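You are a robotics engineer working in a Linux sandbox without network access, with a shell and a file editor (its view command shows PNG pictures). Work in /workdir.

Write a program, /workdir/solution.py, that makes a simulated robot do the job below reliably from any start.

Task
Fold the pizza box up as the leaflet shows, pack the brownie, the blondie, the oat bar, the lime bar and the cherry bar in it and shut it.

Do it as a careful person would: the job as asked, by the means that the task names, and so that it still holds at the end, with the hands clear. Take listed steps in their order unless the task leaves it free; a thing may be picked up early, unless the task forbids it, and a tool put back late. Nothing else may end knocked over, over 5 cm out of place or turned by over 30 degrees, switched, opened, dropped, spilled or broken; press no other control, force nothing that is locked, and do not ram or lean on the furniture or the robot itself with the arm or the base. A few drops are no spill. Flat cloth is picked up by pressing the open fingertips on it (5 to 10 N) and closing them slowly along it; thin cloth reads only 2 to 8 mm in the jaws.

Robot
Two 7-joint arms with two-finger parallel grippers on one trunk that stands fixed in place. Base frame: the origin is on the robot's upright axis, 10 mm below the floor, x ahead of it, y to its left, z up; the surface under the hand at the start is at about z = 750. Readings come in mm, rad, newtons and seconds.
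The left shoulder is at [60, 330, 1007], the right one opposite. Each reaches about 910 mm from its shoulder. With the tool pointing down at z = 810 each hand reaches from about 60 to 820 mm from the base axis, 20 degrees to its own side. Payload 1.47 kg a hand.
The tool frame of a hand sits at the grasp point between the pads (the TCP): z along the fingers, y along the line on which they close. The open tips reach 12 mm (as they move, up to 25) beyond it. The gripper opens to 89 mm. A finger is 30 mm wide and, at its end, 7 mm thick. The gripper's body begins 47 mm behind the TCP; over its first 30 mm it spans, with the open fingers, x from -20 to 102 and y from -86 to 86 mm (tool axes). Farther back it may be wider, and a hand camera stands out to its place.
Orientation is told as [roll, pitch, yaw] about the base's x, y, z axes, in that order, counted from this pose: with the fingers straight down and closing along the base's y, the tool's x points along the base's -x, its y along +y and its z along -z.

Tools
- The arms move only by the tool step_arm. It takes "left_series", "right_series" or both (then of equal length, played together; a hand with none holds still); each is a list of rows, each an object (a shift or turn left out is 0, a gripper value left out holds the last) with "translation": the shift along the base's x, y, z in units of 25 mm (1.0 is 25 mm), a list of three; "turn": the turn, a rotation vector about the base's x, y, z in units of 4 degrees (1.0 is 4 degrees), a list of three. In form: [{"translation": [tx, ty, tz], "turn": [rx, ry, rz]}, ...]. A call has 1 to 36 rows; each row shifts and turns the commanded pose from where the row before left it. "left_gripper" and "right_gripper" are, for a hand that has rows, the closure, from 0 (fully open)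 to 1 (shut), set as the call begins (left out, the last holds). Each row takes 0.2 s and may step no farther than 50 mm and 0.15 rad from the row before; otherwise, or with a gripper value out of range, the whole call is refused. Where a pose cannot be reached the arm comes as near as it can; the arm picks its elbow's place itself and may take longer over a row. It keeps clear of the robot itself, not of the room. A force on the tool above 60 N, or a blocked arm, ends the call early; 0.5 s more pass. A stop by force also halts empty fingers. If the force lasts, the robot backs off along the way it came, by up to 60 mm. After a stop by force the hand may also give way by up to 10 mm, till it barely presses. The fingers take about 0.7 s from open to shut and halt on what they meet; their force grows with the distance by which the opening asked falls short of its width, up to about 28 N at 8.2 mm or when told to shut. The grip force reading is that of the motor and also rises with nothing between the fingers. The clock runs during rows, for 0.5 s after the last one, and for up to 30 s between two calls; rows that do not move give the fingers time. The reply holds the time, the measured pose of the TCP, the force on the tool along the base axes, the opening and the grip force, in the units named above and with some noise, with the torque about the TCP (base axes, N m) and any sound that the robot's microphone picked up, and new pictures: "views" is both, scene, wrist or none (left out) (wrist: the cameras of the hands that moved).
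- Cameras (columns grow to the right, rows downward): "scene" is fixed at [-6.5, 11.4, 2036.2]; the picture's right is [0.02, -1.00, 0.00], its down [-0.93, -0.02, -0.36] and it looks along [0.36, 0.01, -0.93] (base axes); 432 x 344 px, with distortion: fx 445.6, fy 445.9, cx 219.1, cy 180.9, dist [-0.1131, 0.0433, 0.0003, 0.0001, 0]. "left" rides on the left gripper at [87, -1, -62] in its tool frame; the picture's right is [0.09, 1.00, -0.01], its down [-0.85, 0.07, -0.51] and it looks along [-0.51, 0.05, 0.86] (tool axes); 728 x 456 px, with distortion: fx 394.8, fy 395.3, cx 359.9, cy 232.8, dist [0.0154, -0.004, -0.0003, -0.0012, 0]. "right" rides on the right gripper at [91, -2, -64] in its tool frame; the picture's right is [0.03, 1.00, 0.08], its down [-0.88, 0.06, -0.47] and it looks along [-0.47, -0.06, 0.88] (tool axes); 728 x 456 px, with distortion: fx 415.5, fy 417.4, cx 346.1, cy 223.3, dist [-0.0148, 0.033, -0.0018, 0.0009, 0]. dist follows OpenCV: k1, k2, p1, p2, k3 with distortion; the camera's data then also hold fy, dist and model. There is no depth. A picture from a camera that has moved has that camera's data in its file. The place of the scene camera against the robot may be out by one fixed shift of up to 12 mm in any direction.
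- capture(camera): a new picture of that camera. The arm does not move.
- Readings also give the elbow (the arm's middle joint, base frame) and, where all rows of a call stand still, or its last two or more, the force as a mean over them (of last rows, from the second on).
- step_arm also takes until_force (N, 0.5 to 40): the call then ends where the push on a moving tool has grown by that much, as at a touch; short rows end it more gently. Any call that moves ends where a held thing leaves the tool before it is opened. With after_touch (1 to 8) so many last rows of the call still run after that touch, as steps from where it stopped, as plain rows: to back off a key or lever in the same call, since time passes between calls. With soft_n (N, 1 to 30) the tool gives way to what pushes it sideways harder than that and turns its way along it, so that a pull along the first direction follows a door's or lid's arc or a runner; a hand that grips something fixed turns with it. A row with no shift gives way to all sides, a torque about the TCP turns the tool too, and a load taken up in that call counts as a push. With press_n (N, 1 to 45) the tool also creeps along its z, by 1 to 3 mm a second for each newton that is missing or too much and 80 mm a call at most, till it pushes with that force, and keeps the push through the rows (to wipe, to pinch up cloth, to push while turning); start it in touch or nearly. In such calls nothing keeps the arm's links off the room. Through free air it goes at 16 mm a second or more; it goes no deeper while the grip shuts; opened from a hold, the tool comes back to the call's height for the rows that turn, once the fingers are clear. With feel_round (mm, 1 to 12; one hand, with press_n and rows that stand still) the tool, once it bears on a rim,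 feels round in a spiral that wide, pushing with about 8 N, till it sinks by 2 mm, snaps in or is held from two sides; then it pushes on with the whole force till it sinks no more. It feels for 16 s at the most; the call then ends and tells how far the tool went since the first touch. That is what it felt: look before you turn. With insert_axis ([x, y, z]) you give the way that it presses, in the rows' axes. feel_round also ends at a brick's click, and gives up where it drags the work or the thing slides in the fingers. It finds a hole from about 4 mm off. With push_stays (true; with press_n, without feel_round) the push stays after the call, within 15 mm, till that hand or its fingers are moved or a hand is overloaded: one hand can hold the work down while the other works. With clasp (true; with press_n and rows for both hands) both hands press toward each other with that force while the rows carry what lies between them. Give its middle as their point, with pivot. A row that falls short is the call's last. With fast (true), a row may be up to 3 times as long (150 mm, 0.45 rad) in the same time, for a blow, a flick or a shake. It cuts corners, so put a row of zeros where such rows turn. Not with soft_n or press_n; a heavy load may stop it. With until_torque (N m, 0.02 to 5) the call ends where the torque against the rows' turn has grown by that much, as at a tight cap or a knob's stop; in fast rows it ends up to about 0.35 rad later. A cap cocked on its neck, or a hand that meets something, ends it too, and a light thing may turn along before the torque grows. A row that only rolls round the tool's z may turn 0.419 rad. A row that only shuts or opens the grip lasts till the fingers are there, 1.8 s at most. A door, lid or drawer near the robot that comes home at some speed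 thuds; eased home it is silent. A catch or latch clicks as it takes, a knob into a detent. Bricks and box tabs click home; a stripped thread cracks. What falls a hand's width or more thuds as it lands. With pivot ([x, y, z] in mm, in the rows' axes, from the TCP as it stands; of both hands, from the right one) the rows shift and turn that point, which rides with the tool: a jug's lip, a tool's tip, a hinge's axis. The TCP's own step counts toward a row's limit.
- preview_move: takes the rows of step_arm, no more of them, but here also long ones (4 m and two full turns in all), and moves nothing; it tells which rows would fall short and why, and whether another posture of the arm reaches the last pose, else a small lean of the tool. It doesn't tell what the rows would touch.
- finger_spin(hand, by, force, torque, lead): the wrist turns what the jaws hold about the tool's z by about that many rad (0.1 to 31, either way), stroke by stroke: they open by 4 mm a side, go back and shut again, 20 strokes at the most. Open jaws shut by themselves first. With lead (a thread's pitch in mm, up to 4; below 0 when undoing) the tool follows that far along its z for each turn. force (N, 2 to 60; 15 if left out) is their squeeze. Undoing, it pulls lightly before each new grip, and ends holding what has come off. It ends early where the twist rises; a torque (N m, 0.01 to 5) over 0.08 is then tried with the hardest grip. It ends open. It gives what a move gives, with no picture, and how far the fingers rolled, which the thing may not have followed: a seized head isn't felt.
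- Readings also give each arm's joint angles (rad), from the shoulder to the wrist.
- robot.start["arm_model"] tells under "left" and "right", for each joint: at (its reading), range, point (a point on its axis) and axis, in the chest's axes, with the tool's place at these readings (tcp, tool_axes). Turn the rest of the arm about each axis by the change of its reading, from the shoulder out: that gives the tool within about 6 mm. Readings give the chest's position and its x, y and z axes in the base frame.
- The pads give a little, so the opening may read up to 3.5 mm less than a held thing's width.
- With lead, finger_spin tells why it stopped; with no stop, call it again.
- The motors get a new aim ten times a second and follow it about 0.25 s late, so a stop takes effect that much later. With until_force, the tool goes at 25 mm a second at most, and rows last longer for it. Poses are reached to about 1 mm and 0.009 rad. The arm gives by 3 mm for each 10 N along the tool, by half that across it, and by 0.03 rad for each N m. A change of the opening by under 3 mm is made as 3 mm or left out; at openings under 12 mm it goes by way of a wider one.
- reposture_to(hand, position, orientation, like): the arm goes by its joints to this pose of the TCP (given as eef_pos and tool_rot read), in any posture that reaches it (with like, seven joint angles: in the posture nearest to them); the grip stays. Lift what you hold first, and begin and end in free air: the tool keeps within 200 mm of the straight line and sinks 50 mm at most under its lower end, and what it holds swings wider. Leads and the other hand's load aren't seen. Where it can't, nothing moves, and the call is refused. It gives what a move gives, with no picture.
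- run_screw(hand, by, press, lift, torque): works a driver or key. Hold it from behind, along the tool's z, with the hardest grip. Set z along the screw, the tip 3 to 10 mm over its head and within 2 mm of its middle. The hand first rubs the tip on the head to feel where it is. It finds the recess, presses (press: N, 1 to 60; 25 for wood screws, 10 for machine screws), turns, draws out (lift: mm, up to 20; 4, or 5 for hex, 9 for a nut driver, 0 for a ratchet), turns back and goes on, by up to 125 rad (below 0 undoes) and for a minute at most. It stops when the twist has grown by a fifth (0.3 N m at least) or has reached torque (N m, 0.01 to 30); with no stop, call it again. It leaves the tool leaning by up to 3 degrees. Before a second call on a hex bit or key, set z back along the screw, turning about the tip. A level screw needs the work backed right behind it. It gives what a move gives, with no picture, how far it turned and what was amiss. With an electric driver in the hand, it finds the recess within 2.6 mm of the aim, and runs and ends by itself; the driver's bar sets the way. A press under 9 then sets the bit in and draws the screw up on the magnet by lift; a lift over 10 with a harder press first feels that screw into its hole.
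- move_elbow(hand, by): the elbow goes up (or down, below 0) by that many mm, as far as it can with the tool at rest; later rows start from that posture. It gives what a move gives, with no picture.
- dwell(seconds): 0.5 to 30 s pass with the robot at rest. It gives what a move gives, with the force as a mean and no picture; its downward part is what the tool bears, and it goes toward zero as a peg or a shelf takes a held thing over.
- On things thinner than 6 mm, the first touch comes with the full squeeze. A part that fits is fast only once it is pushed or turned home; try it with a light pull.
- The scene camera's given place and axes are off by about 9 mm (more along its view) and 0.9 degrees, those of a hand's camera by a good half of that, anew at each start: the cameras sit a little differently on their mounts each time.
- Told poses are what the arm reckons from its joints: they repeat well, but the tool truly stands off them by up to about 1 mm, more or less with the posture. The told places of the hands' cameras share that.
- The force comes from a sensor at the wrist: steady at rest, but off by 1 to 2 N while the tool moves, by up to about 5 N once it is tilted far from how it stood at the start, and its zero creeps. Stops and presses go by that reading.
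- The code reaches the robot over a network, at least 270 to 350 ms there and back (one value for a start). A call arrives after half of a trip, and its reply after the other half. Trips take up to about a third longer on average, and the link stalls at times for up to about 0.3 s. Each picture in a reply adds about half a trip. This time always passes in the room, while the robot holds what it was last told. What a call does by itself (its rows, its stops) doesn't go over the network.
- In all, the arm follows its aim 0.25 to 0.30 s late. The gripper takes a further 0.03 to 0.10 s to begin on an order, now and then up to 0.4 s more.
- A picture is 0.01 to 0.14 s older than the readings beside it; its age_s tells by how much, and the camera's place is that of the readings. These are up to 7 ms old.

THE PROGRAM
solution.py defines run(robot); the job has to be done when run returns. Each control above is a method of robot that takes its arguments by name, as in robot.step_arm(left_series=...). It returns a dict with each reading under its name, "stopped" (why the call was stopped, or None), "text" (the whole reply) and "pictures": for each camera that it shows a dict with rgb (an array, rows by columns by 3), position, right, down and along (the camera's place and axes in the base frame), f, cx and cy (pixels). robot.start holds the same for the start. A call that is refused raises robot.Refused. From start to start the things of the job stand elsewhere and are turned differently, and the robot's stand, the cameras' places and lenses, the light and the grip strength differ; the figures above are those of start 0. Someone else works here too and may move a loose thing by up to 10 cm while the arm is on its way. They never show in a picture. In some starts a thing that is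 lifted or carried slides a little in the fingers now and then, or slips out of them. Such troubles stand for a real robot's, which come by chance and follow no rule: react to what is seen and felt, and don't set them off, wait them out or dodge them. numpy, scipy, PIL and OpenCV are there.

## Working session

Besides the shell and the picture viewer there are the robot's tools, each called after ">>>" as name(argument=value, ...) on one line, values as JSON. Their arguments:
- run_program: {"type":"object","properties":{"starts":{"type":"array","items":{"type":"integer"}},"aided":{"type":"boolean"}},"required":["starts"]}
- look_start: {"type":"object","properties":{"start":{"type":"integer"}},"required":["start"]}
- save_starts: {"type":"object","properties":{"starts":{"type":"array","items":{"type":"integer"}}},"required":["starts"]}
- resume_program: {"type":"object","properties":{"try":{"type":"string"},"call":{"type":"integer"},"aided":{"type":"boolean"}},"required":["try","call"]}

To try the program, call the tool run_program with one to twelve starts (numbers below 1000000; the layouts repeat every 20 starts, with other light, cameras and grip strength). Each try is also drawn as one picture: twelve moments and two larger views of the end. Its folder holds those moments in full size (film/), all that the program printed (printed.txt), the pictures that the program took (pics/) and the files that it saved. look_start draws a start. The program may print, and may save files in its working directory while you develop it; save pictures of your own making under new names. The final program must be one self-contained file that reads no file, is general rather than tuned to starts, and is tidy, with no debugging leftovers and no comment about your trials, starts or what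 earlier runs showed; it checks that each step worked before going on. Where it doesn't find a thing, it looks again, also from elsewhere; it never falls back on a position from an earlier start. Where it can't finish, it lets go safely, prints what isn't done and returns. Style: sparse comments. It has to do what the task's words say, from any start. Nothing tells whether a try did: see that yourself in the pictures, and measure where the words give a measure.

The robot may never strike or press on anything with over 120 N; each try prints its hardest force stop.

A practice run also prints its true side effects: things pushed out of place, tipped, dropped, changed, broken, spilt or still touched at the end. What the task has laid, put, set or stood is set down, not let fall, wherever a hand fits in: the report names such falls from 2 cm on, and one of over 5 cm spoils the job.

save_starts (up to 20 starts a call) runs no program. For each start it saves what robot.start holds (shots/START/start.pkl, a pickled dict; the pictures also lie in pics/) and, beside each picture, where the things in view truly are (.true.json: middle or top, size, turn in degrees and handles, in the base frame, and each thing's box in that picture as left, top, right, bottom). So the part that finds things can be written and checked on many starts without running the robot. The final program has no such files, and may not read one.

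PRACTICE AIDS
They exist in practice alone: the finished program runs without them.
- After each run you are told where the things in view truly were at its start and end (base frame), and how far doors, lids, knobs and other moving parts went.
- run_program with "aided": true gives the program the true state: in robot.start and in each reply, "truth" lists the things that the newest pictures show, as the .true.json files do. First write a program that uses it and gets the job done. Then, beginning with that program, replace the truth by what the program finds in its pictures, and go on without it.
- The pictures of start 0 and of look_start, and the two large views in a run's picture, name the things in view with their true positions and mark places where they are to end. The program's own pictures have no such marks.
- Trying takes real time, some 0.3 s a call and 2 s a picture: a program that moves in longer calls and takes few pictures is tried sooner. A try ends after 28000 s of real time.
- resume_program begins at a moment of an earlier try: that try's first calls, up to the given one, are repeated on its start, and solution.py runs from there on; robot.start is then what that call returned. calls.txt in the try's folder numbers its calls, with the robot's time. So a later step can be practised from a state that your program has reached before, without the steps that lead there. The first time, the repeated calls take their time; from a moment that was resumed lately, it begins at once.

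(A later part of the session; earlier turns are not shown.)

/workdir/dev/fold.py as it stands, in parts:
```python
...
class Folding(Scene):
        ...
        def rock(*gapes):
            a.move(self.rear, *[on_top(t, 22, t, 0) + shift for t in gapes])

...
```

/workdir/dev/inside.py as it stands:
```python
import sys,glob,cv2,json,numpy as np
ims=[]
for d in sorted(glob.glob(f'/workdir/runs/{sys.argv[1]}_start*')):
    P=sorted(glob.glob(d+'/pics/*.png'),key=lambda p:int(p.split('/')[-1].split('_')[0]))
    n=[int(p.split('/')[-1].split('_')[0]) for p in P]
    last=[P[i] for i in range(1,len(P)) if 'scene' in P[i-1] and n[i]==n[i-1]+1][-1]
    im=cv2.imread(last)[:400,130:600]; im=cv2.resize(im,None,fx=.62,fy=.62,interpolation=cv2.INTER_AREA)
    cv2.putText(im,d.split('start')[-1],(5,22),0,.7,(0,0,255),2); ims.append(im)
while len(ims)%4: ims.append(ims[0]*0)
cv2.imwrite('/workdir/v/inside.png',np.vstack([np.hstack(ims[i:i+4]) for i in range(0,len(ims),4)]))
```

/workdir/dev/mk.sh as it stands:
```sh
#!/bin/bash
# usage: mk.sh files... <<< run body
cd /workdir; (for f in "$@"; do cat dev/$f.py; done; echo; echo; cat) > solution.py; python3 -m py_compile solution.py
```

```bash
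cd /workdir; cat dev/final.py; wc dev/final_161.py
```

```text
import re, py_compile
s = ''.join(open(f'/workdir/dev/{f}.py').read() for f in 'core model view see bars spot scene fold pack main'.split())
s = re.sub(r'(?m)^ *self\.note\(.*\n', '', s).replace('self.match', 'match')
open('/workdir/solution.py', 'w').write(s); py_compile.compile('/workdir/solution.py')
print(len(s.split('\n')), 'lines; longest', max(map(len, s.split('\n'))))
 1658  9582 82005 dev/final_161.py
```

```bash
cd /workdir && cat runs/166_start163/log.txt | cut -c1-200; echo; cat dev/at_tuck.txt; ls runs | tail -20; for r in 162 163 164 165; do echo == $r; cat runs/${r}_start163/log.txt 2>/dev/null | cut -c1-200 | tail -20; done
```

```text
frame [-1.7  2.5  0.7] -0.19921061810235585 rear [ 1.1 86.5 53.4]
  half [  -0.3 -106.2   58.1] F[ 1 -2 -1] [ 2.4 84.  52.8] F[ 0  2 37] Ls=91 Rs=92 fw=89 wt=93 iw=86 bw=85 lid=76 Lw=103 Rw=100 fl=82 
  in [ -0.5 -92.7  54.1] F[ 1 -3  0] [ 2.4 84.1 52.9] F[ 0  2 37] fl=101 
  gape 6 [ -0.5 -92.4  53.8] F[ 0 -2  0] [ 2.4 84.1 52.9] F[ 0  2 37]  
  latched [  -0.9 -106.5   53.7] F[ 1 -2  0] [ 2.4 83.7 52.6] F[ 0  1 37] fl=81 
  felt -0.4 1.7 [  -0.9 -106.5   53.7] F[ 1 -2  0] [ 2.4 83.7 52.6] F[ 0  1 37]  
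  away [ 2.4 83.6 52.6] F[ 0  0 37] fl=57 
  half [  -0.9 -105.3   58.2] F[ 0 -1  0] [ 2.3 83.7 52.8] F[ 0  0 37] fl=84 
  in [ -1.  -89.8  53.9] F[ 1 -2 -1] [ 2.4 83.8 52.8] F[ 0  1 37] fl=104 
  gape 6 [ -1.2 -89.9  52.9] F[-1 -2 -1] [ 2.4 82.6 51.8] F[-1  3 37] lid=80 fl=109 
  latched [  -1.  -106.1   53.3] F[0 0 0] [ 2.5 82.1 51.7] F[ 0  0 35] lid=82 fl=91 
  felt -0.3 -0.3 [  -1.  -106.1   53.3] F[0 0 0] [ 2.5 82.1 51.7] F[ 0  0 35]  
  away [ 2.5 82.  51.7] F[ 0  1 35]  
  home [ 2.3 78.2 50. ] F[ 1  4 37] bw=90 lid=92 fl=89 
  off [ 2.2 81.5 70.2] F[-1 -1 -1] bw=88 lid=95 fl=85 
  end  

def run(robot):
    j = Dev(robot); a = j.arms
    a.aim = {h: a.aim[h] - a.give(h, a.force(h)) for h in HANDS}
    m = a.measured('right')
    j.box = Frame(0, 0, 0, m[5] + 270)
    j.box.origin += m[:3] - j.from_front(0).at(104, 28, 27)[:3]
    a.level = j.box.origin[2]
    j.look(); G = true_frame(j.T); print('frame', G.local(j.box.origin), j.box.yaw - G.yaw, 'rear', G.local(a.tip('left')))
    j.GAPES = [(20,), (14,)]
    try: j.tuck_flap()
    except Failure as e: print(e)
    j.note('end', True)
160_start1006
160_start1007
160_start1011
160_start153
160_start5
161_start158
161_start159
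161_start160
161_start161
161_start162
161_start163
161_start164
161_start165
161_start166
161_start167
162_start163
163_start163
164_start163
165_start163
166_start163
== 162
== 163
== 164
== 165
```

```bash
cd /workdir && python3 dev/inside.py 161; diff dev/old_fold11.py dev/fold.py; cat dev/main.py
```

```text
62a63
>     GAPES = []
506a508,510
>     def on_top(self, gape, radius, lean, force):
>         return self.from_rear(0).at(*on_lid(90, 90 - gape, radius, -1.5), lean, (2, force))
> 
508,509c512,513
<         """One hand swings the lid over and stands on its hinge, the other tucks the flap in, whose spring keeps it shut."""
<         a, lid, guide = self.arms, self.from_rear(0), self.from_front(0)
---
>         """One hand holds the front wall down while the other swings the lid over and ends standing on its hinge."""
>         a, lid, guide, on_top = self.arms, self.from_rear(0), self.from_front(0), self.on_top
516,521d519
<         def on_top(gape, radius, lean, force):
<             return lid.at(*on_lid(90, 90 - gape, radius, -1.5), lean, (2, force))
< 
<         def rock(*gapes):
<             a.move(self.rear, *[on_top(t, 22, t, 0) + shift for t in gapes])
< 
543a542,545
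> 
>     def tuck_flap(self):
>         """The hand on the hinge tips the lid down while the other guides the flap in, whose spring keeps the box shut."""
>         a, guide, on_top = self.arms, self.from_front(0), self.on_top
544a547,554
> 
>         def rock(*gapes):
>             a.move(self.rear, *[on_top(t, 22, t, 0) + shift for t in gapes])
> 
>         def felt():
>             a.move(self.front, *[a.aim[self.front]] * 4)
>             return guide.push()[0]
> 
546,547c556,558
<             a.move(self.front, guide.at(122, 58, 12), guide.at(120, 66, -6), step=12)
<             a.move(self.front, guide.at(104, 67, -6), guide.at(92, 57, -4, (3, 0)), step=4)
---
>             a.move(self.front, guide.at(122, 58, 12), guide.at(122, 60, 2), step=12)
>             free = felt()
>             a.move(self.front, guide.at(120, 66, -6), guide.at(104, 67, -6), guide.at(92, 57, -4, (3, 0)), step=4)
551c562
<             rock(18, 15, 12, 9, 6)
---
>             rock(*self.GAPES.pop(0) if self.GAPES else (18, 15, 12, 9, 6, 3))
553c564,567
<             a.move(self.front, guide.at(100, 62, 2), guide.at(130, 90, 2), step=10)
---
>             a.move(self.front, *[guide.at(y, 54, 2) for y in (83, 79, 83, 91)], step=1.2)
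>             inside = felt() < free + 1.2
>             self.note('latched'); self.note('felt %.1f %.1f' % (free, guide.push()[0]))
>             a.move(self.front, guide.at(102, 60, 2), guide.at(130, 90, 2), step=10)
555,558c569,573
<             rock(3, 0, -3, -6)
<             if self.box.local(a.tip(self.rear))[2] < 53.5:
<                 break
<             rock(0, 6, 12, 16, 20)
---
>             if inside:
>                 rock(0, -3, -6)
>                 if self.box.local(a.tip(self.rear))[2] < 53.5:
>                     break
>             rock(*(3, 8, 12, 16, 20)[4 * (self.GAPES is not Folding.GAPES):])
563c578
<         a.move(self.rear, on_top(-3, 22, -6, 10), on_top(0, 22, -6, 0), lid.at(70, 70), step=3)
---
>         a.move(self.rear, on_top(-3, 22, -6, 10), on_top(0, 22, -6, 0), self.from_rear(0).at(70, 70), step=3)
574a590
>             self.tuck_flap()


STEPS = [('find the box', 'survey'), ('crease the sides', 'crease_sides'), ('fold the sides up', 'fold_sides'),
         ('fold the ears in', 'fold_ears'), ('fold the front wall up', 'crease_front'), ('lock the inner wall', 'lock_front'),
         ('crease the wings', 'crease_wings'), ('fold the back wall up', 'raise_back'),
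         ('fold the flap in', 'fold_flap'), ('fold the wings in', 'fold_wings'),
         *[(f'pack bar {i + 1}', 'pack_bar') for i in range(BARS)], ('shut the lid', 'shut_lid')]
ATTEMPTS = 5


def carry_out(job, title, step):
    for attempt in range(ATTEMPTS):
        try:
            if attempt:
                job.recover(attempt)
            job.make_room()
            getattr(job, step)(attempt)
            return True
        except (Failure, job.robot.Refused) as error:
            print(f'{title}: {error}')
    return False


def run(robot):
    job = Job(robot)
    for i, (title, step) in enumerate(STEPS):
        if not carry_out(job, title, step):
            job.withdraw()
            print('Not done:', ', '.join(title for title, _ in STEPS[i:]))
            return
    print('The box is folded, packed and shut.')
```

View /workdir/v/inside.png

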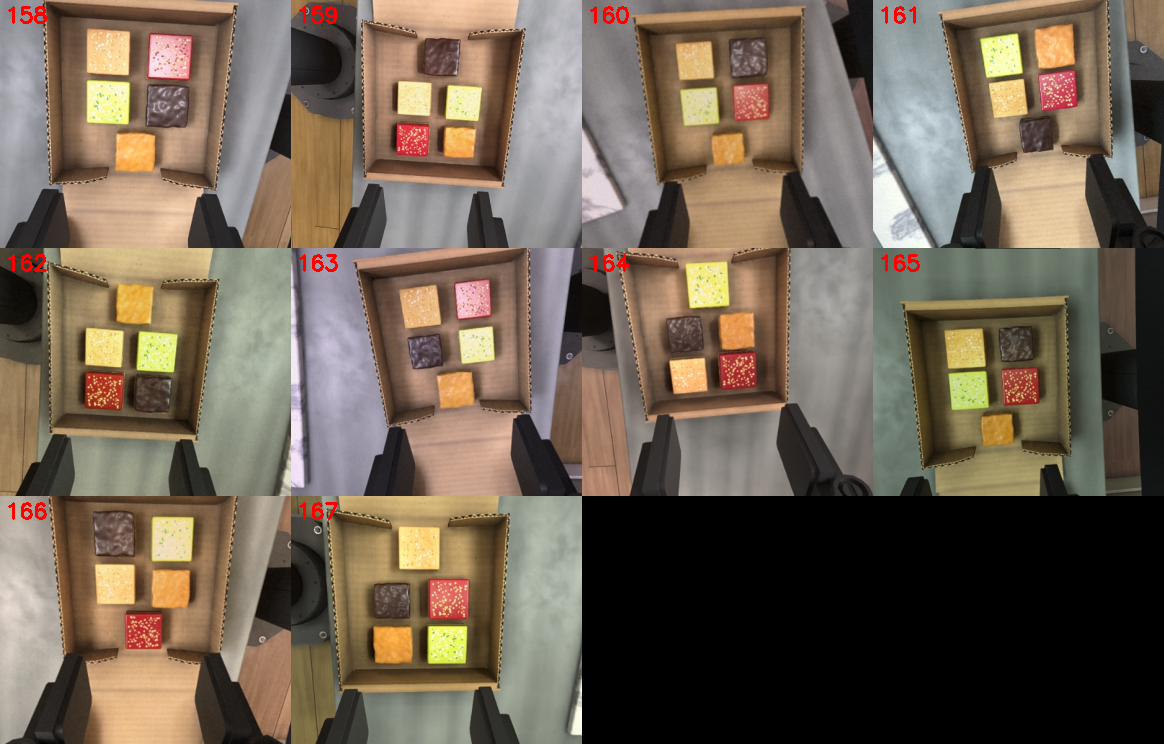

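```bash
cd /workdir && ls runs/161_start163 && cat runs/161_start163/printed.txt | cut -c1-300 | tail -30; grep -n "" runs/161_start163/calls.txt | sed -n '596,640p' | cut -c1-200; for r in 162 163 164 165; do echo == $r; cat runs/${r}_start163/printed.txt 2>/dev/null | cut -c1-250 | tail -12; done
```

```text
calls.txt
film
film.png
pics
printed.txt
solution.py
fold the wings in: stopped in row 11 (right hand): the force on the tool passed its limit at 60 N (the readings are from after the stop); the commanded pose is now the measured one
shut the lid: the lid is not flush with the walls
shut the lid: stopped in row 36 (left hand): the force on the tool passed its limit at 74 N (the readings are from after the stop); the commanded pose is now the measured one
shut the lid: stopped in row 36 (left hand): the force on the tool passed its limit at 78 N (the readings are from after the stop); the commanded pose is now the measured one
shut the lid: stopped in row 36 (left hand): the force on the tool passed its limit at 80 N (the readings are from after the stop); the commanded pose is now the measured one
shut the lid: stopped in row 36 (left hand): the force on the tool passed its limit at 74 N (the readings are from after the stop); the commanded pose is now the measured one
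Not done: shut the lid
596:596 1289.0 s step_arm
597:597 1290.0 s step_arm
598:598 1291.1 s step_arm
599:599 1293.3 s step_arm
600:600 1296.2 s step_arm
601:601 1297.8 s step_arm
602:602 1299.8 s step_arm
603:603 1302.3 s step_arm
604:604 1304.0 s step_arm
605:605 1308.8 s dwell
606:606 1312.9 s step_arm
607:607 1314.9 s step_arm
608:608 1317.4 s step_arm
609:609 1322.0 s step_arm
610:610 1323.7 s step_arm
611:611 1325.2 s step_arm
612:612 1325.5 s capture
613:613 1326.0 s capture
614:614 1326.6 s capture
615:615 1336.0 s step_arm
616:616 1337.2 s step_arm
617:617 1338.3 s step_arm
618:618 1340.2 s step_arm
619:619 1348.3 s step_arm
620:620 1349.4 s step_arm
621:621 1350.6 s reposture_to
622:622 1352.6 s reposture_to
623:623 1353.7 s step_arm
624:624 1354.0 s capture
625:625 1354.5 s capture
626:626 1355.1 s capture
627:627 1369.1 s step_arm
628:628 1370.4 s reposture_to
629:629 1372.2 s reposture_to
630:630 1378.0 s step_arm
631:631 1379.4 s reposture_to
632:632 1380.5 s reposture_to
633:633 1382.1 s step_arm
634:634 1382.5 s capture
635:635 1383.0 s capture
636:636 1383.5 s capture
637:637 1393.3 s step_arm
638:638 1394.8 s step_arm
639:639 1395.9 s step_arm
640:640 1397.0 s step_arm
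== 162
{'wall top': 93, 'front wall': 89, 'inner wall': 86, 'back wall': 86, 'lid flap': 52, 'left front ear': 90, 'right front ear': 90, 'right back ear': 93, 'left back ear': 92, 'lid': 76, 'right lid wing': 100, 'left lid wing': 103, 'right side': 92, 'l
[([401.5, 132.3, 790.4], [0.3, 1.0, 37.1]), ([398.7, -69.0, 758.9], [-0.9, 0.2, 0.1])]
== 163
{'lid flap': 103, 'wall top': 93, 'front wall': 89, 'inner wall': 86, 'back wall': 88, 'left front ear': 90, 'right front ear': 90, 'right back ear': 90, 'lid': 81, 'right lid wing': 100, 'left lid wing': 103, 'right side': 92, 'left side': 91}
[([401.5, 129.9, 790.2], [-1.7, 6.2, 38.0]), ([399.2, -46.7, 789.0], [0.2, -5.3, -0.8])]
== 164
{'back wall': 90, 'lid': 92, 'wall top': 93, 'front wall': 89, 'inner wall': 86, 'lid flap': 89, 'right lid wing': 100, 'left lid wing': 103, 'right side': 92, 'left side': 91}
[([401.3, 126.9, 787.8], [0.2, 2.8, 36.8]), ([398.7, -96.7, 826.8], [-0.2, 0.6, -0.3])]
== 165
{'back wall': 88, 'wall top': 93, 'lid': 95, 'front wall': 89, 'inner wall': 86, 'lid flap': 85, 'right lid wing': 100, 'left lid wing': 103, 'right side': 92, 'left side': 91}
[([403.7, 132.0, 807.7], [-0.9, -0.7, -1.1]), ([399.2, -96.7, 826.5], [-0.5, 0.3, -0.6])]
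```

```bash
cd /workdir && python3 - <<'E'
s=open('dev/fold.py').read()
s=s.replace("    GAPES = []\n","")
s=s.replace("rock(*self.GAPES.pop(0) if self.GAPES else (18, 15, 12, 9, 6, 3))","rock(18, 15, 12, 9, 6, 3)")
s=s.replace("rock(*(3, 8, 12, 16, 20)[4 * (self.GAPES is not Folding.GAPES):])","rock(3, 8, 12, 16, 20)")
assert 'GAPES' not in s
open('dev/fold.py','w').write(s)
t=open('dev/at_tuck.txt').read().replace("    j.GAPES = [(20,), (14,)]\n","")
open('dev/at_tuck.txt','w').write(t)
E
cat dev/at_tuck.txt | dev/mka.sh; cat dev/mka.sh; cat dev/core.py
```

```text
#!/bin/bash
cd /workdir; dev/mk.sh core model view see bars spot scene fold pack main dbg aid
from contextlib import suppress
from functools import lru_cache
from itertools import product

import cv2
import numpy as np
from scipy.optimize import least_squares
from scipy.spatial.transform import Rotation

HANDS = ('left', 'right')
DOWN = np.diag([-1.0, 1.0, -1.0])
FULL_OPEN = 88.8
JOINT_GIVE = np.array([0.56, 0.95, 1.57, 1.41, 0.75, 1.03, 1.0]) * 1e-6  # rad per N mm


def vec(*a):
    return np.array(a, float)


def sind(a):
    return np.sin(np.radians(a))


def cosd(a):
    return np.cos(np.radians(a))


def turn(v):
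    """Rotation matrix of a rotation vector in degrees."""
    return cv2.Rodrigues(np.radians(np.asarray(v, float)))[0]


def wrap(a, period=360.0):
    return (a + period / 2) % period - period / 2


# A pose is [x, y, z, lean_x, lean_y, yaw]: the TCP, where the tool's top leans to, and its unwrapped yaw.
def axes_of(pose):
    return turn([-pose[4], pose[3], 0]) @ turn([0, 0, pose[5]]) @ DOWN


def tip_reach(opening):
    return np.sqrt(55.0 ** 2 - (opening / 2 - 8.9) ** 2) - 30.1


class Failure(Exception):
    pass


class Frame:
    """Table frame at a thing; with mirror -1 its y axis is flipped."""

    def __init__(self, x, y, z, yaw, mirror=1):
        self.origin, self.yaw, self.mirror = vec(x, y, z), yaw, mirror
        self.axes = turn([0, 0, yaw]) @ np.diag([1.0, mirror, 1.0])

    def world(self, p):
        return np.asarray(p, float) @ self.axes.T + self.origin

    def local(self, p):
        return (np.asarray(p, float) - self.origin) @ self.axes

    def pose(self, p, yaw=0.0, lean=(0, 0), off=(0, 0), opening=0.0):
        """Pose that puts a fingertip point at p; off is that point's offset, in this frame, for an upright tool."""
        lean = self.axes[:2, :2] @ lean
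        arm = turn([-lean[1], lean[0], 0]) @ self.axes @ vec(*off, -tip_reach(opening))
        return vec(*(self.world(p) - arm), *lean, self.yaw + self.mirror * yaw)


class Arms:
    def __init__(self, robot):
        self.robot = robot
        self.last, self.level = robot.start, 750.0
        self.aim = {h: self.measured(h) for h in HANDS}

    def measured(self, hand):
        m = Rotation.from_euler('xyz', self.last[hand + '_tool_rot']).as_matrix()
        up = m[:, 2]
        lean = up[:2] / max(np.hypot(*up[:2]), 1e-9) * np.degrees(np.arctan2(np.hypot(*up[:2]), up[2]))
        flat = turn([lean[1], -lean[0], 0]) @ m
        middle = 140 if hand == 'left' else -140
        yaw = middle + wrap(np.degrees(np.arctan2(flat[1, 0], flat[0, 0])) - middle)
        return vec(*self.last[hand + '_eef_pos'], *lean, yaw)

    def force(self, hand):
        return vec(*self.last[hand + '_wrist_force'])

    def opening(self, hand):
        return self.last[hand + '_opening']

    def tip(self, hand):
        pose = self.measured(hand)
        return pose[:3] + axes_of(pose)[:, 2] * tip_reach(self.opening(hand))

    def chain(self, hand, angles):
        """The joints' points and axes, the TCP and the tool's axes at these joint angles."""
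        model = self.robot.start['arm_model'][hand]
        spin, shift, points, axes = np.eye(3), vec(*self.robot.start['chest position']), [], []
        for point, axis, at, now in zip(model['point'], model['axis'], model['at'], angles):
            points.append(spin @ point + shift)
            axes.append(spin @ axis)
            joint = turn(axes[-1] * np.degrees(now - at))
            spin, shift = joint @ spin, joint @ (shift - points[-1]) + points[-1]
        return np.array(points), np.array(axes), spin @ model['tcp'] + shift, spin @ np.transpose(model['tool_axes'])

    def give(self, hand, force):
        """How far a force on the fingertips moves the hand off its aim, as a pose difference."""
        points, axes, tcp, _ = self.chain(hand, self.last[hand + '_joint angles'])
        jacobian = np.hstack([np.cross(axes, tcp - points), axes]).T
        load = np.r_[force, np.cross(axes_of(self.aim[hand])[:, 2] * 22, force)]
        d = jacobian @ (JOINT_GIVE * (load @ jacobian)) + load * vec(0.18, 0.18, 0.24, 3e-5, 3e-5, 3e-5)
        return vec(*d[:3], *np.degrees([d[4], -d[3], d[5]]))

    def play(self, paths, openings=None, touch=False, **options):
        """Runs equally long lists of poses, one row each. Tells whether a wanted touch ended them."""
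        count = len(next(iter(paths.values())))
        for first in range(0, count, 36):
            args = dict(options)
            for hand, path in paths.items():
                rows = []
                for pose in path[first:first + 36]:
                    spin = Rotation.from_matrix(axes_of(pose) @ axes_of(self.aim[hand]).T).as_rotvec(degrees=True)
                    rows.append({'translation': ((pose[:3] - self.aim[hand][:3]) / 25).tolist(),
                                 'turn': (spin / 4).tolist()})
                    self.aim[hand] = pose
                args[hand + '_series'] = rows
                if openings and openings.get(hand) is not None:
                    args[hand + '_gripper'] = float(np.clip(1 - openings[hand] / FULL_OPEN, 0, 1))
            self.last = self.robot.step_arm(**args)
            short = [h for h in paths if h + ' hand out of reach' in self.last['text']]
            self.aim.update({h: self.measured(h) for h in (HANDS if self.last['stopped'] else short)})
            if touch and self.last['stopped']:
                return True
            if self.last['stopped'] or short:
                raise Failure(self.last['stopped'] or 'a pose is out of reach')
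        return False

    def move(self, hand, *poses, opening=None, **options):
        return self.both(*[{hand: pose} for pose in poses], openings={hand: opening}, **options)

    def grip(self, hand, opening):
        for _ in range(4):
            if not self.move(hand, self.aim[hand], opening=opening, touch=True):
                return self.last[hand + '_grasp_force']
        raise Failure(self.last['stopped'])

    def bear(self, hand, force):
        """Corrects the aim of a hand that presses down, so that it does so with this force."""
        here = self.measured(hand)
        lag = here - self.aim[hand] + self.give(hand, vec(0, 0, force - self.force(hand)[2]))
        self.move(hand, here - lag * 33 / max(33, np.linalg.norm(lag[:3])), step=5)

    def settle(self, *hands):
        """Takes the free hands' small offsets from their aims out of the moves that follow."""
        self.aim.update({hand: self.measured(hand) for hand in hands})

    def both(self, *stations, step=40.0, openings=None, swing=25, **options):
        """Moves both hands in step through stations, each a dict of poses."""
        paths, here = {h: [] for h in stations[0]}, dict(self.aim)
        for station in stations:
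            d = {h: station[h] - here[h] for h in paths}
            n = max(1, *(int(np.ceil(max(np.linalg.norm(v[:3]) / step, np.linalg.norm(v[3:]) / 7.5))) for v in d.values()))
            for h in paths:
                paths[h] += [here[h] + d[h] * i / n for i in range(1, n + 1)]
            here = station
        for earliest in (0, 6) * ('left' in paths):
            row = self.elbow_pause([self.aim['left']] + paths['left'], earliest, swing)
            if row is not None:
                if self.play({h: path[:row] for h, path in paths.items()}, openings, **options):
                    return True
                paths = {h: path[row:] for h, path in paths.items()}
                with suppress(self.robot.Refused):
                    self.reposture('left', self.aim['left'])
        return self.play(paths, openings, **options)

    def elbow_pause(self, path, earliest, swing):
        """The row in free air at which the left elbow has to be drawn in, if the path would swing it toward the wall."""
        q = vec(*self.last['left_joint angles'])
        free = [row for row, pose in enumerate(path) if pose[2] > self.level + 108 and row >= earliest]
        for i, pose in enumerate(path if free else ()):
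            points, axes, tcp, tool = self.chain('left', q)
            miss = np.r_[pose[:3] - tcp, Rotation.from_matrix(axes_of(pose) @ tool.T).as_rotvec()]
            q += miss @ np.linalg.pinv(np.hstack([np.cross(axes, tcp - points), axes]))
            if self.chain('left', q)[0][3, 1] > points[0, 1] + swing:
                return min(free, key=lambda row: abs(row - i))
        return None

    def azimuth(self, hand, p):
        d = p[:2] - self.shoulder(hand)
        return np.degrees(np.arctan2(d[1], d[0]))

    def shoulder(self, hand):
        return self.chain(hand, [0])[0][0, :2]

    def park(self, poses, opening):
        """Goes to high poses and raises the elbows, which wander as the hands move."""
        self.both(poses, openings=dict.fromkeys(HANDS, opening))
        for hand in HANDS:
            if abs(self.last[hand + '_joint angles'][2]) > 0.1:
                with suppress(self.robot.Refused):
                    self.reposture(hand, poses[hand])

    def reposture(self, hand, pose):
        """Goes to pose with the elbow up, and no farther left than the left shoulder."""
        s, azimuth = (-1 if hand == 'left' else 1), self.azimuth(hand, pose)

        def misses(q):
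            points, _, tcp, tool = self.chain(hand, q)
            out = max(0, points[3, 1] - self.shoulder('left')[1])
            return np.r_[(tcp - pose[:3]) / 30, 10 * (tool - axes_of(pose)).ravel(), q[2], out / 20, (q - guess) / 50]

        guess = vec(s * np.radians(azimuth), 0, 0, 1.9, 0, 1.2, np.radians(s * (azimuth - pose[5])) - np.pi)
        like = least_squares(misses, guess).x
        angles = Rotation.from_matrix(axes_of(pose) @ DOWN).as_euler('xyz')
        self.last = self.robot.reposture_to(hand=hand, position=pose[:3].tolist(), orientation=angles.tolist(), like=like.tolist())
        self.aim[hand] = pose
```

>>> resume_program(try="161_start163", call=598, aided=true)

```text
start 163: the program ran to its end; ended at 1331 s after 26 calls; force stops 0; side effects: none; picture: runs/167_start163/film.png
truly, at the start (base frame, mm): pizza box middle [453.0, 86.0, 738.0], turned -15.0 degrees; brownie middle [616.0, -50.0, 759.0], turned -84.0 degrees; pizza box inside top [454.0, 88.0, 740.0], turned -15.0 degrees; blondie middle [644.0, 83.0, 760.0], turned -101.0 degrees; oat bar middle [624.0, 21.0, 761.0], turned -117.0 degrees; lime bar middle [598.0, -127.0, 760.0], turned 127.0 degrees; cherry bar middle [664.0, 147.0, 760.0], turned 91.0 degrees; pizza box inner wall middle [409.0, -78.0, 738.0], turned to 0.0 degrees (shut 90.0, open 0.0); pizza box wall top middle [416.0, -52.0, 738.0], turned to -0.0 degrees (shut 90.0, open 0.0); pizza box front wall middle [423.0, -26.0, 738.0], turned to -0.0 degrees (shut 90.0, open 0.0); pizza box right front ear middle [530.0, -56.0, 738.0], turned to -0.0 degrees (shut 90.0, open 0.0); pizza box back wall middle [483.0, 198.0, 738.0], turned to -0.0 degrees (shut 90.0, open 0.0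); pizza box left back ear middle [376.0, 226.0, 738.0], turned to 0.0 degrees (shut 90.0, open 0.0); pizza box left lid wing middle [415.0, 334.0, 738.0], turned to 0.0 degrees (shut 90.0, open 0.0); pizza box lid middle [511.0, 305.0, 738.0], turned to 0.0 degrees (shut 90.0, open 0.0); pizza box left side middle [346.0, 115.0, 738.0], turned to 0.0 degrees (shut 90.0, open 0.0)
truly, at the end (base frame, mm): pizza box middle [399.0, 45.0, 738.0], turned 0.0 degrees; pizza box wall top middle [400.0, -43.0, 786.0], turned to 93.2 degrees (shut 90.0, open 0.0); pizza box front wall middle [400.0, -47.0, 762.0], turned to 89.4 degrees (shut 90.0, open 0.0); pizza box inner wall middle [400.0, -40.0, 762.0], turned to 85.9 degrees (shut 90.0, open 0.0); pizza box lid flap middle [400.0, -35.0, 760.0], turned to 85.0 degrees (shut 90.0, open 0.0); pizza box lid middle [399.0, 52.0, 783.0], turned to 94.6 degrees (shut 90.0, open 0.0); pizza box left lid wing middle [322.0, 49.0, 765.0], turned to 102.6 degrees (shut 90.0, open 0.0); pizza box left side middle [313.0, 45.0, 762.0], turned to 91.0 degrees (shut 90.0, open 0.0); pizza box right lid wing middle [478.0, 50.0, 764.0], turned to 100.0 degrees (shut 90.0, open 0.0); pizza box right side middle [485.0, 45.0, 762.0], turned to 91.5 degrees (shut 90.0, open 0.0); pizza box back wall middle [399.0, 138.0, 762.0], turned to 87.6 degrees (shut 90.0, open 0.0); marble slab middle [629.0, 20.0, 743.0], turned -103.0 degrees; pulp strainer middle [319.0, -378.0, 750.0], turned -73.0 degrees; box leaflet middle [803.0, -79.0, 869.0], turned -97.0 degrees; spouted juice bowl middle [463.0, -520.0, 766.0], turned -143.0 degrees
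truly, parts that move: pizza box inner wall turns from 90 (shut) to 0 (open) degrees: 0 at the start, 0 to 85.9 on the way, 85.9 at the end; pizza box wall top turns from 90 (shut) to 0 (open) degrees: -0 at the start, -0 to 93.3 on the way, 93.2 at the end; pizza box front wall turns from 90 (shut) to 0 (open) degrees: -0 at the start, -0 to 89.4 on the way, 89.4 at the end; pizza box right front ear turns from 90 (shut) to 0 (open) degrees: -0 at the start, -0 to -0 on the way, -0 at the end; pizza box back wall turns from 90 (shut) to 0 (open) degrees: -0 at the start, -0 to 90.5 on the way, 87.6 at the end; pizza box left back ear turns from 90 (shut) to 0 (open) degrees: 0 at the start, 0 to 91.8 on the way, 89.4 at the end; pizza box left lid wing turns from 90 (shut) to 0 (open) degrees: 0 at the start, 0 to 102.7 on the way, 102.6 at the end; pizza box lid turns from 90 (shut) to 0 (open) degrees: 0 at the start, 0 to 94.6 on the way, 94.6 at the end
```

```bash
cd /workdir && cat runs/167_start163/log.txt | cut -c1-200; grep -n "" runs/161_start163/calls.txt | sed -n '300,380p' | cut -d: -f2 | tr '\n' ';'; cat runs/161_start167/printed.txt | cut -c1-200
```

```text
frame [-1.7  2.5  0.7] -0.19921061810235585 rear [ 1.1 86.5 53.4]
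  half [  -0.5 -106.4   58.2] F[ 1 -2 -1] [ 2.4 84.1 52.8] F[ 0  2 37] Ls=91 Rs=92 fw=89 wt=93 iw=86 bw=85 lid=75 Lw=103 Rw=100 fl=82 
  in [ -0.8 -92.7  53.3] F[ 0 -3  0] [ 2.4 84.1 52.9] F[ 0  2 37] fl=101 
  gape 6 [ -1.  -95.7  50.6] F[ 0 -6  0] [ 2.3 81.2 52.7] F[-2  7 41] bw=88 lid=82 
  latched [  -0.9 -106.5   53.1] F[-1  0  0] [ 2.  80.3 49.8] F[ 1  2 33] lid=91 fl=88 
  felt -0.3 -0.4 [  -0.9 -106.5   53.1] F[-1  0  0] [ 2.  80.3 49.8] F[ 1  2 33]  
  away [ 1.9 80.1 49.8] F[ 1  2 33]  
  home [ 1.9 78.3 49.8] F[-2  4 38] bw=90 
  off [ 1.6 81.5 69.4] F[-1 -1 -1] bw=88 lid=95 fl=85 
  end  
300 691.1 s step_arm;301 692.2 s step_arm;302 693.6 s reposture_to;303 695.3 s step_arm;304 695.6 s capture;305 696.1 s capture;306 696.7 s capture;307 701.6 s step_arm;308 702.0 s capture;309 702.5 s capture;310 703.0 s capture;311 708.4 s step_arm;312 710.4 s step_arm;313 712.2 s step_arm;314 713.5 s step_arm;315 715.4 s step_arm;316 717.6 s step_arm;317 722.5 s step_arm;318 726.1 s step_arm;319 730.5 s dwell;320 733.7 s step_arm;321 735.6 s step_arm;322 737.0 s step_arm;323 737.4 s capture;324 737.9 s capture;325 738.4 s capture;326 743.3 s step_arm;327 744.9 s step_arm;328 747.4 s step_arm;329 748.5 s step_arm;330 750.4 s step_arm;331 752.6 s step_arm;332 757.0 s step_arm;333 759.9 s step_arm;334 761.0 s step_arm;335 765.3 s step_arm;336 766.3 s step_arm;337 770.6 s step_arm;338 776.3 s step_arm;339 778.0 s reposture_to;340 779.7 s reposture_to;341 780.8 s step_arm;342 781.1 s capture;343 781.6 s capture;344 782.1 s capture;345 797.2 s step_arm;346 798.4 s step_arm;347 798.7 s capture;348 799.4 s capture;349 799.9 s capture;350 803.4 s step_arm;351 805.8 s step_arm;352 807.1 s step_arm;353 808.6 s step_arm;354 809.9 s step_arm;355 811.5 s step_arm;356 812.7 s step_arm;357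 813.1 s capture;358 813.6 s capture;359 814.1 s capture;360 824.4 s step_arm;361 825.6 s reposture_to;362 828.5 s reposture_to;363 830.5 s step_arm;364 830.8 s capture;365 831.4 s capture;366 831.9 s capture;367 837.4 s step_arm;368 837.7 s capture;369 838.2 s capture;370 838.7 s capture;371 843.3 s step_arm;372 845.2 s step_arm;373 847.4 s step_arm;374 848.7 s step_arm;375 850.6 s step_arm;376 852.8 s step_arm;377 857.7 s step_arm;378 861.4 s step_arm;379 865.7 s dwell;380 869.8 s step_arm;fold the wings in: stopped in row 11 (right hand): the force on the tool passed its limit at 60 N (the readings are from after the stop); the commanded pose is now the measured one
The box is folded, packed and shut.
```

```bash
cd /workdir && grep -c GAPES dev/fold.py; python3 dev/final.py && cp solution.py dev/final_168.py && diff dev/final_161.py solution.py | head -80; grep -n "note\|truth\|open(" solution.py | head; python3 -m pyflakes solution.py 2>/dev/null | head
```

```text
0
1673 lines; longest 137
1367a1368,1370
>     def on_top(self, gape, radius, lean, force):
>         return self.from_rear(0).at(*on_lid(90, 90 - gape, radius, -1.5), lean, (2, force))
> 
1369,1370c1372,1373
<         """One hand swings the lid over and stands on its hinge, the other tucks the flap in, whose spring keeps it shut."""
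<         a, lid, guide = self.arms, self.from_rear(0), self.from_front(0)
---
>         """One hand holds the front wall down while the other swings the lid over and ends standing on its hinge."""
>         a, lid, guide, on_top = self.arms, self.from_rear(0), self.from_front(0), self.on_top
1377,1382d1379
<         def on_top(gape, radius, lean, force):
<             return lid.at(*on_lid(90, 90 - gape, radius, -1.5), lean, (2, force))
< 
<         def rock(*gapes):
<             a.move(self.rear, *[on_top(t, 22, t, 0) + shift for t in gapes])
< 
1400a1398,1401
> 
>     def tuck_flap(self):
>         """The hand on the hinge tips the lid down while the other guides the flap in, whose spring keeps the box shut."""
>         a, guide, on_top = self.arms, self.from_front(0), self.on_top
1401a1403,1410
> 
>         def rock(*gapes):
>             a.move(self.rear, *[on_top(t, 22, t, 0) + shift for t in gapes])
> 
>         def felt():
>             a.move(self.front, *[a.aim[self.front]] * 4)
>             return guide.push()[0]
> 
1403,1404c1412,1414
<             a.move(self.front, guide.at(122, 58, 12), guide.at(120, 66, -6), step=12)
<             a.move(self.front, guide.at(104, 67, -6), guide.at(92, 57, -4, (3, 0)), step=4)
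---
>             a.move(self.front, guide.at(122, 58, 12), guide.at(122, 60, 2), step=12)
>             free = felt()
>             a.move(self.front, guide.at(120, 66, -6), guide.at(104, 67, -6), guide.at(92, 57, -4, (3, 0)), step=4)
1406,1411c1416,1424
<             rock(18, 15, 12, 9, 6)
<             a.move(self.front, guide.at(100, 62, 2), guide.at(130, 90, 2), step=10)
<             rock(3, 0, -3, -6)
<             if self.box.local(a.tip(self.rear))[2] < 53.5:
<                 break
<             rock(0, 6, 12, 16, 20)
---
>             rock(18, 15, 12, 9, 6, 3)
>             a.move(self.front, *[guide.at(y, 54, 2) for y in (83, 79, 83, 91)], step=1.2)
>             inside = felt() < free + 1.2
>             a.move(self.front, guide.at(102, 60, 2), guide.at(130, 90, 2), step=10)
>             if inside:
>                 rock(0, -3, -6)
>                 if self.box.local(a.tip(self.rear))[2] < 53.5:
>                     break
>             rock(3, 8, 12, 16, 20)
1415c1428
<         a.move(self.rear, on_top(-3, 22, -6, 10), on_top(0, 22, -6, 0), lid.at(70, 70), step=3)
---
>         a.move(self.rear, on_top(-3, 22, -6, 10), on_top(0, 22, -6, 0), self.from_rear(0).at(70, 70), step=3)
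1425a1439
>             self.tuck_flap()
1432:    def lid_is_open(self):
1437:        if self.lid_is_open():
1447:        if self.lid_is_open() or not touched or height > WALL + 6:
```

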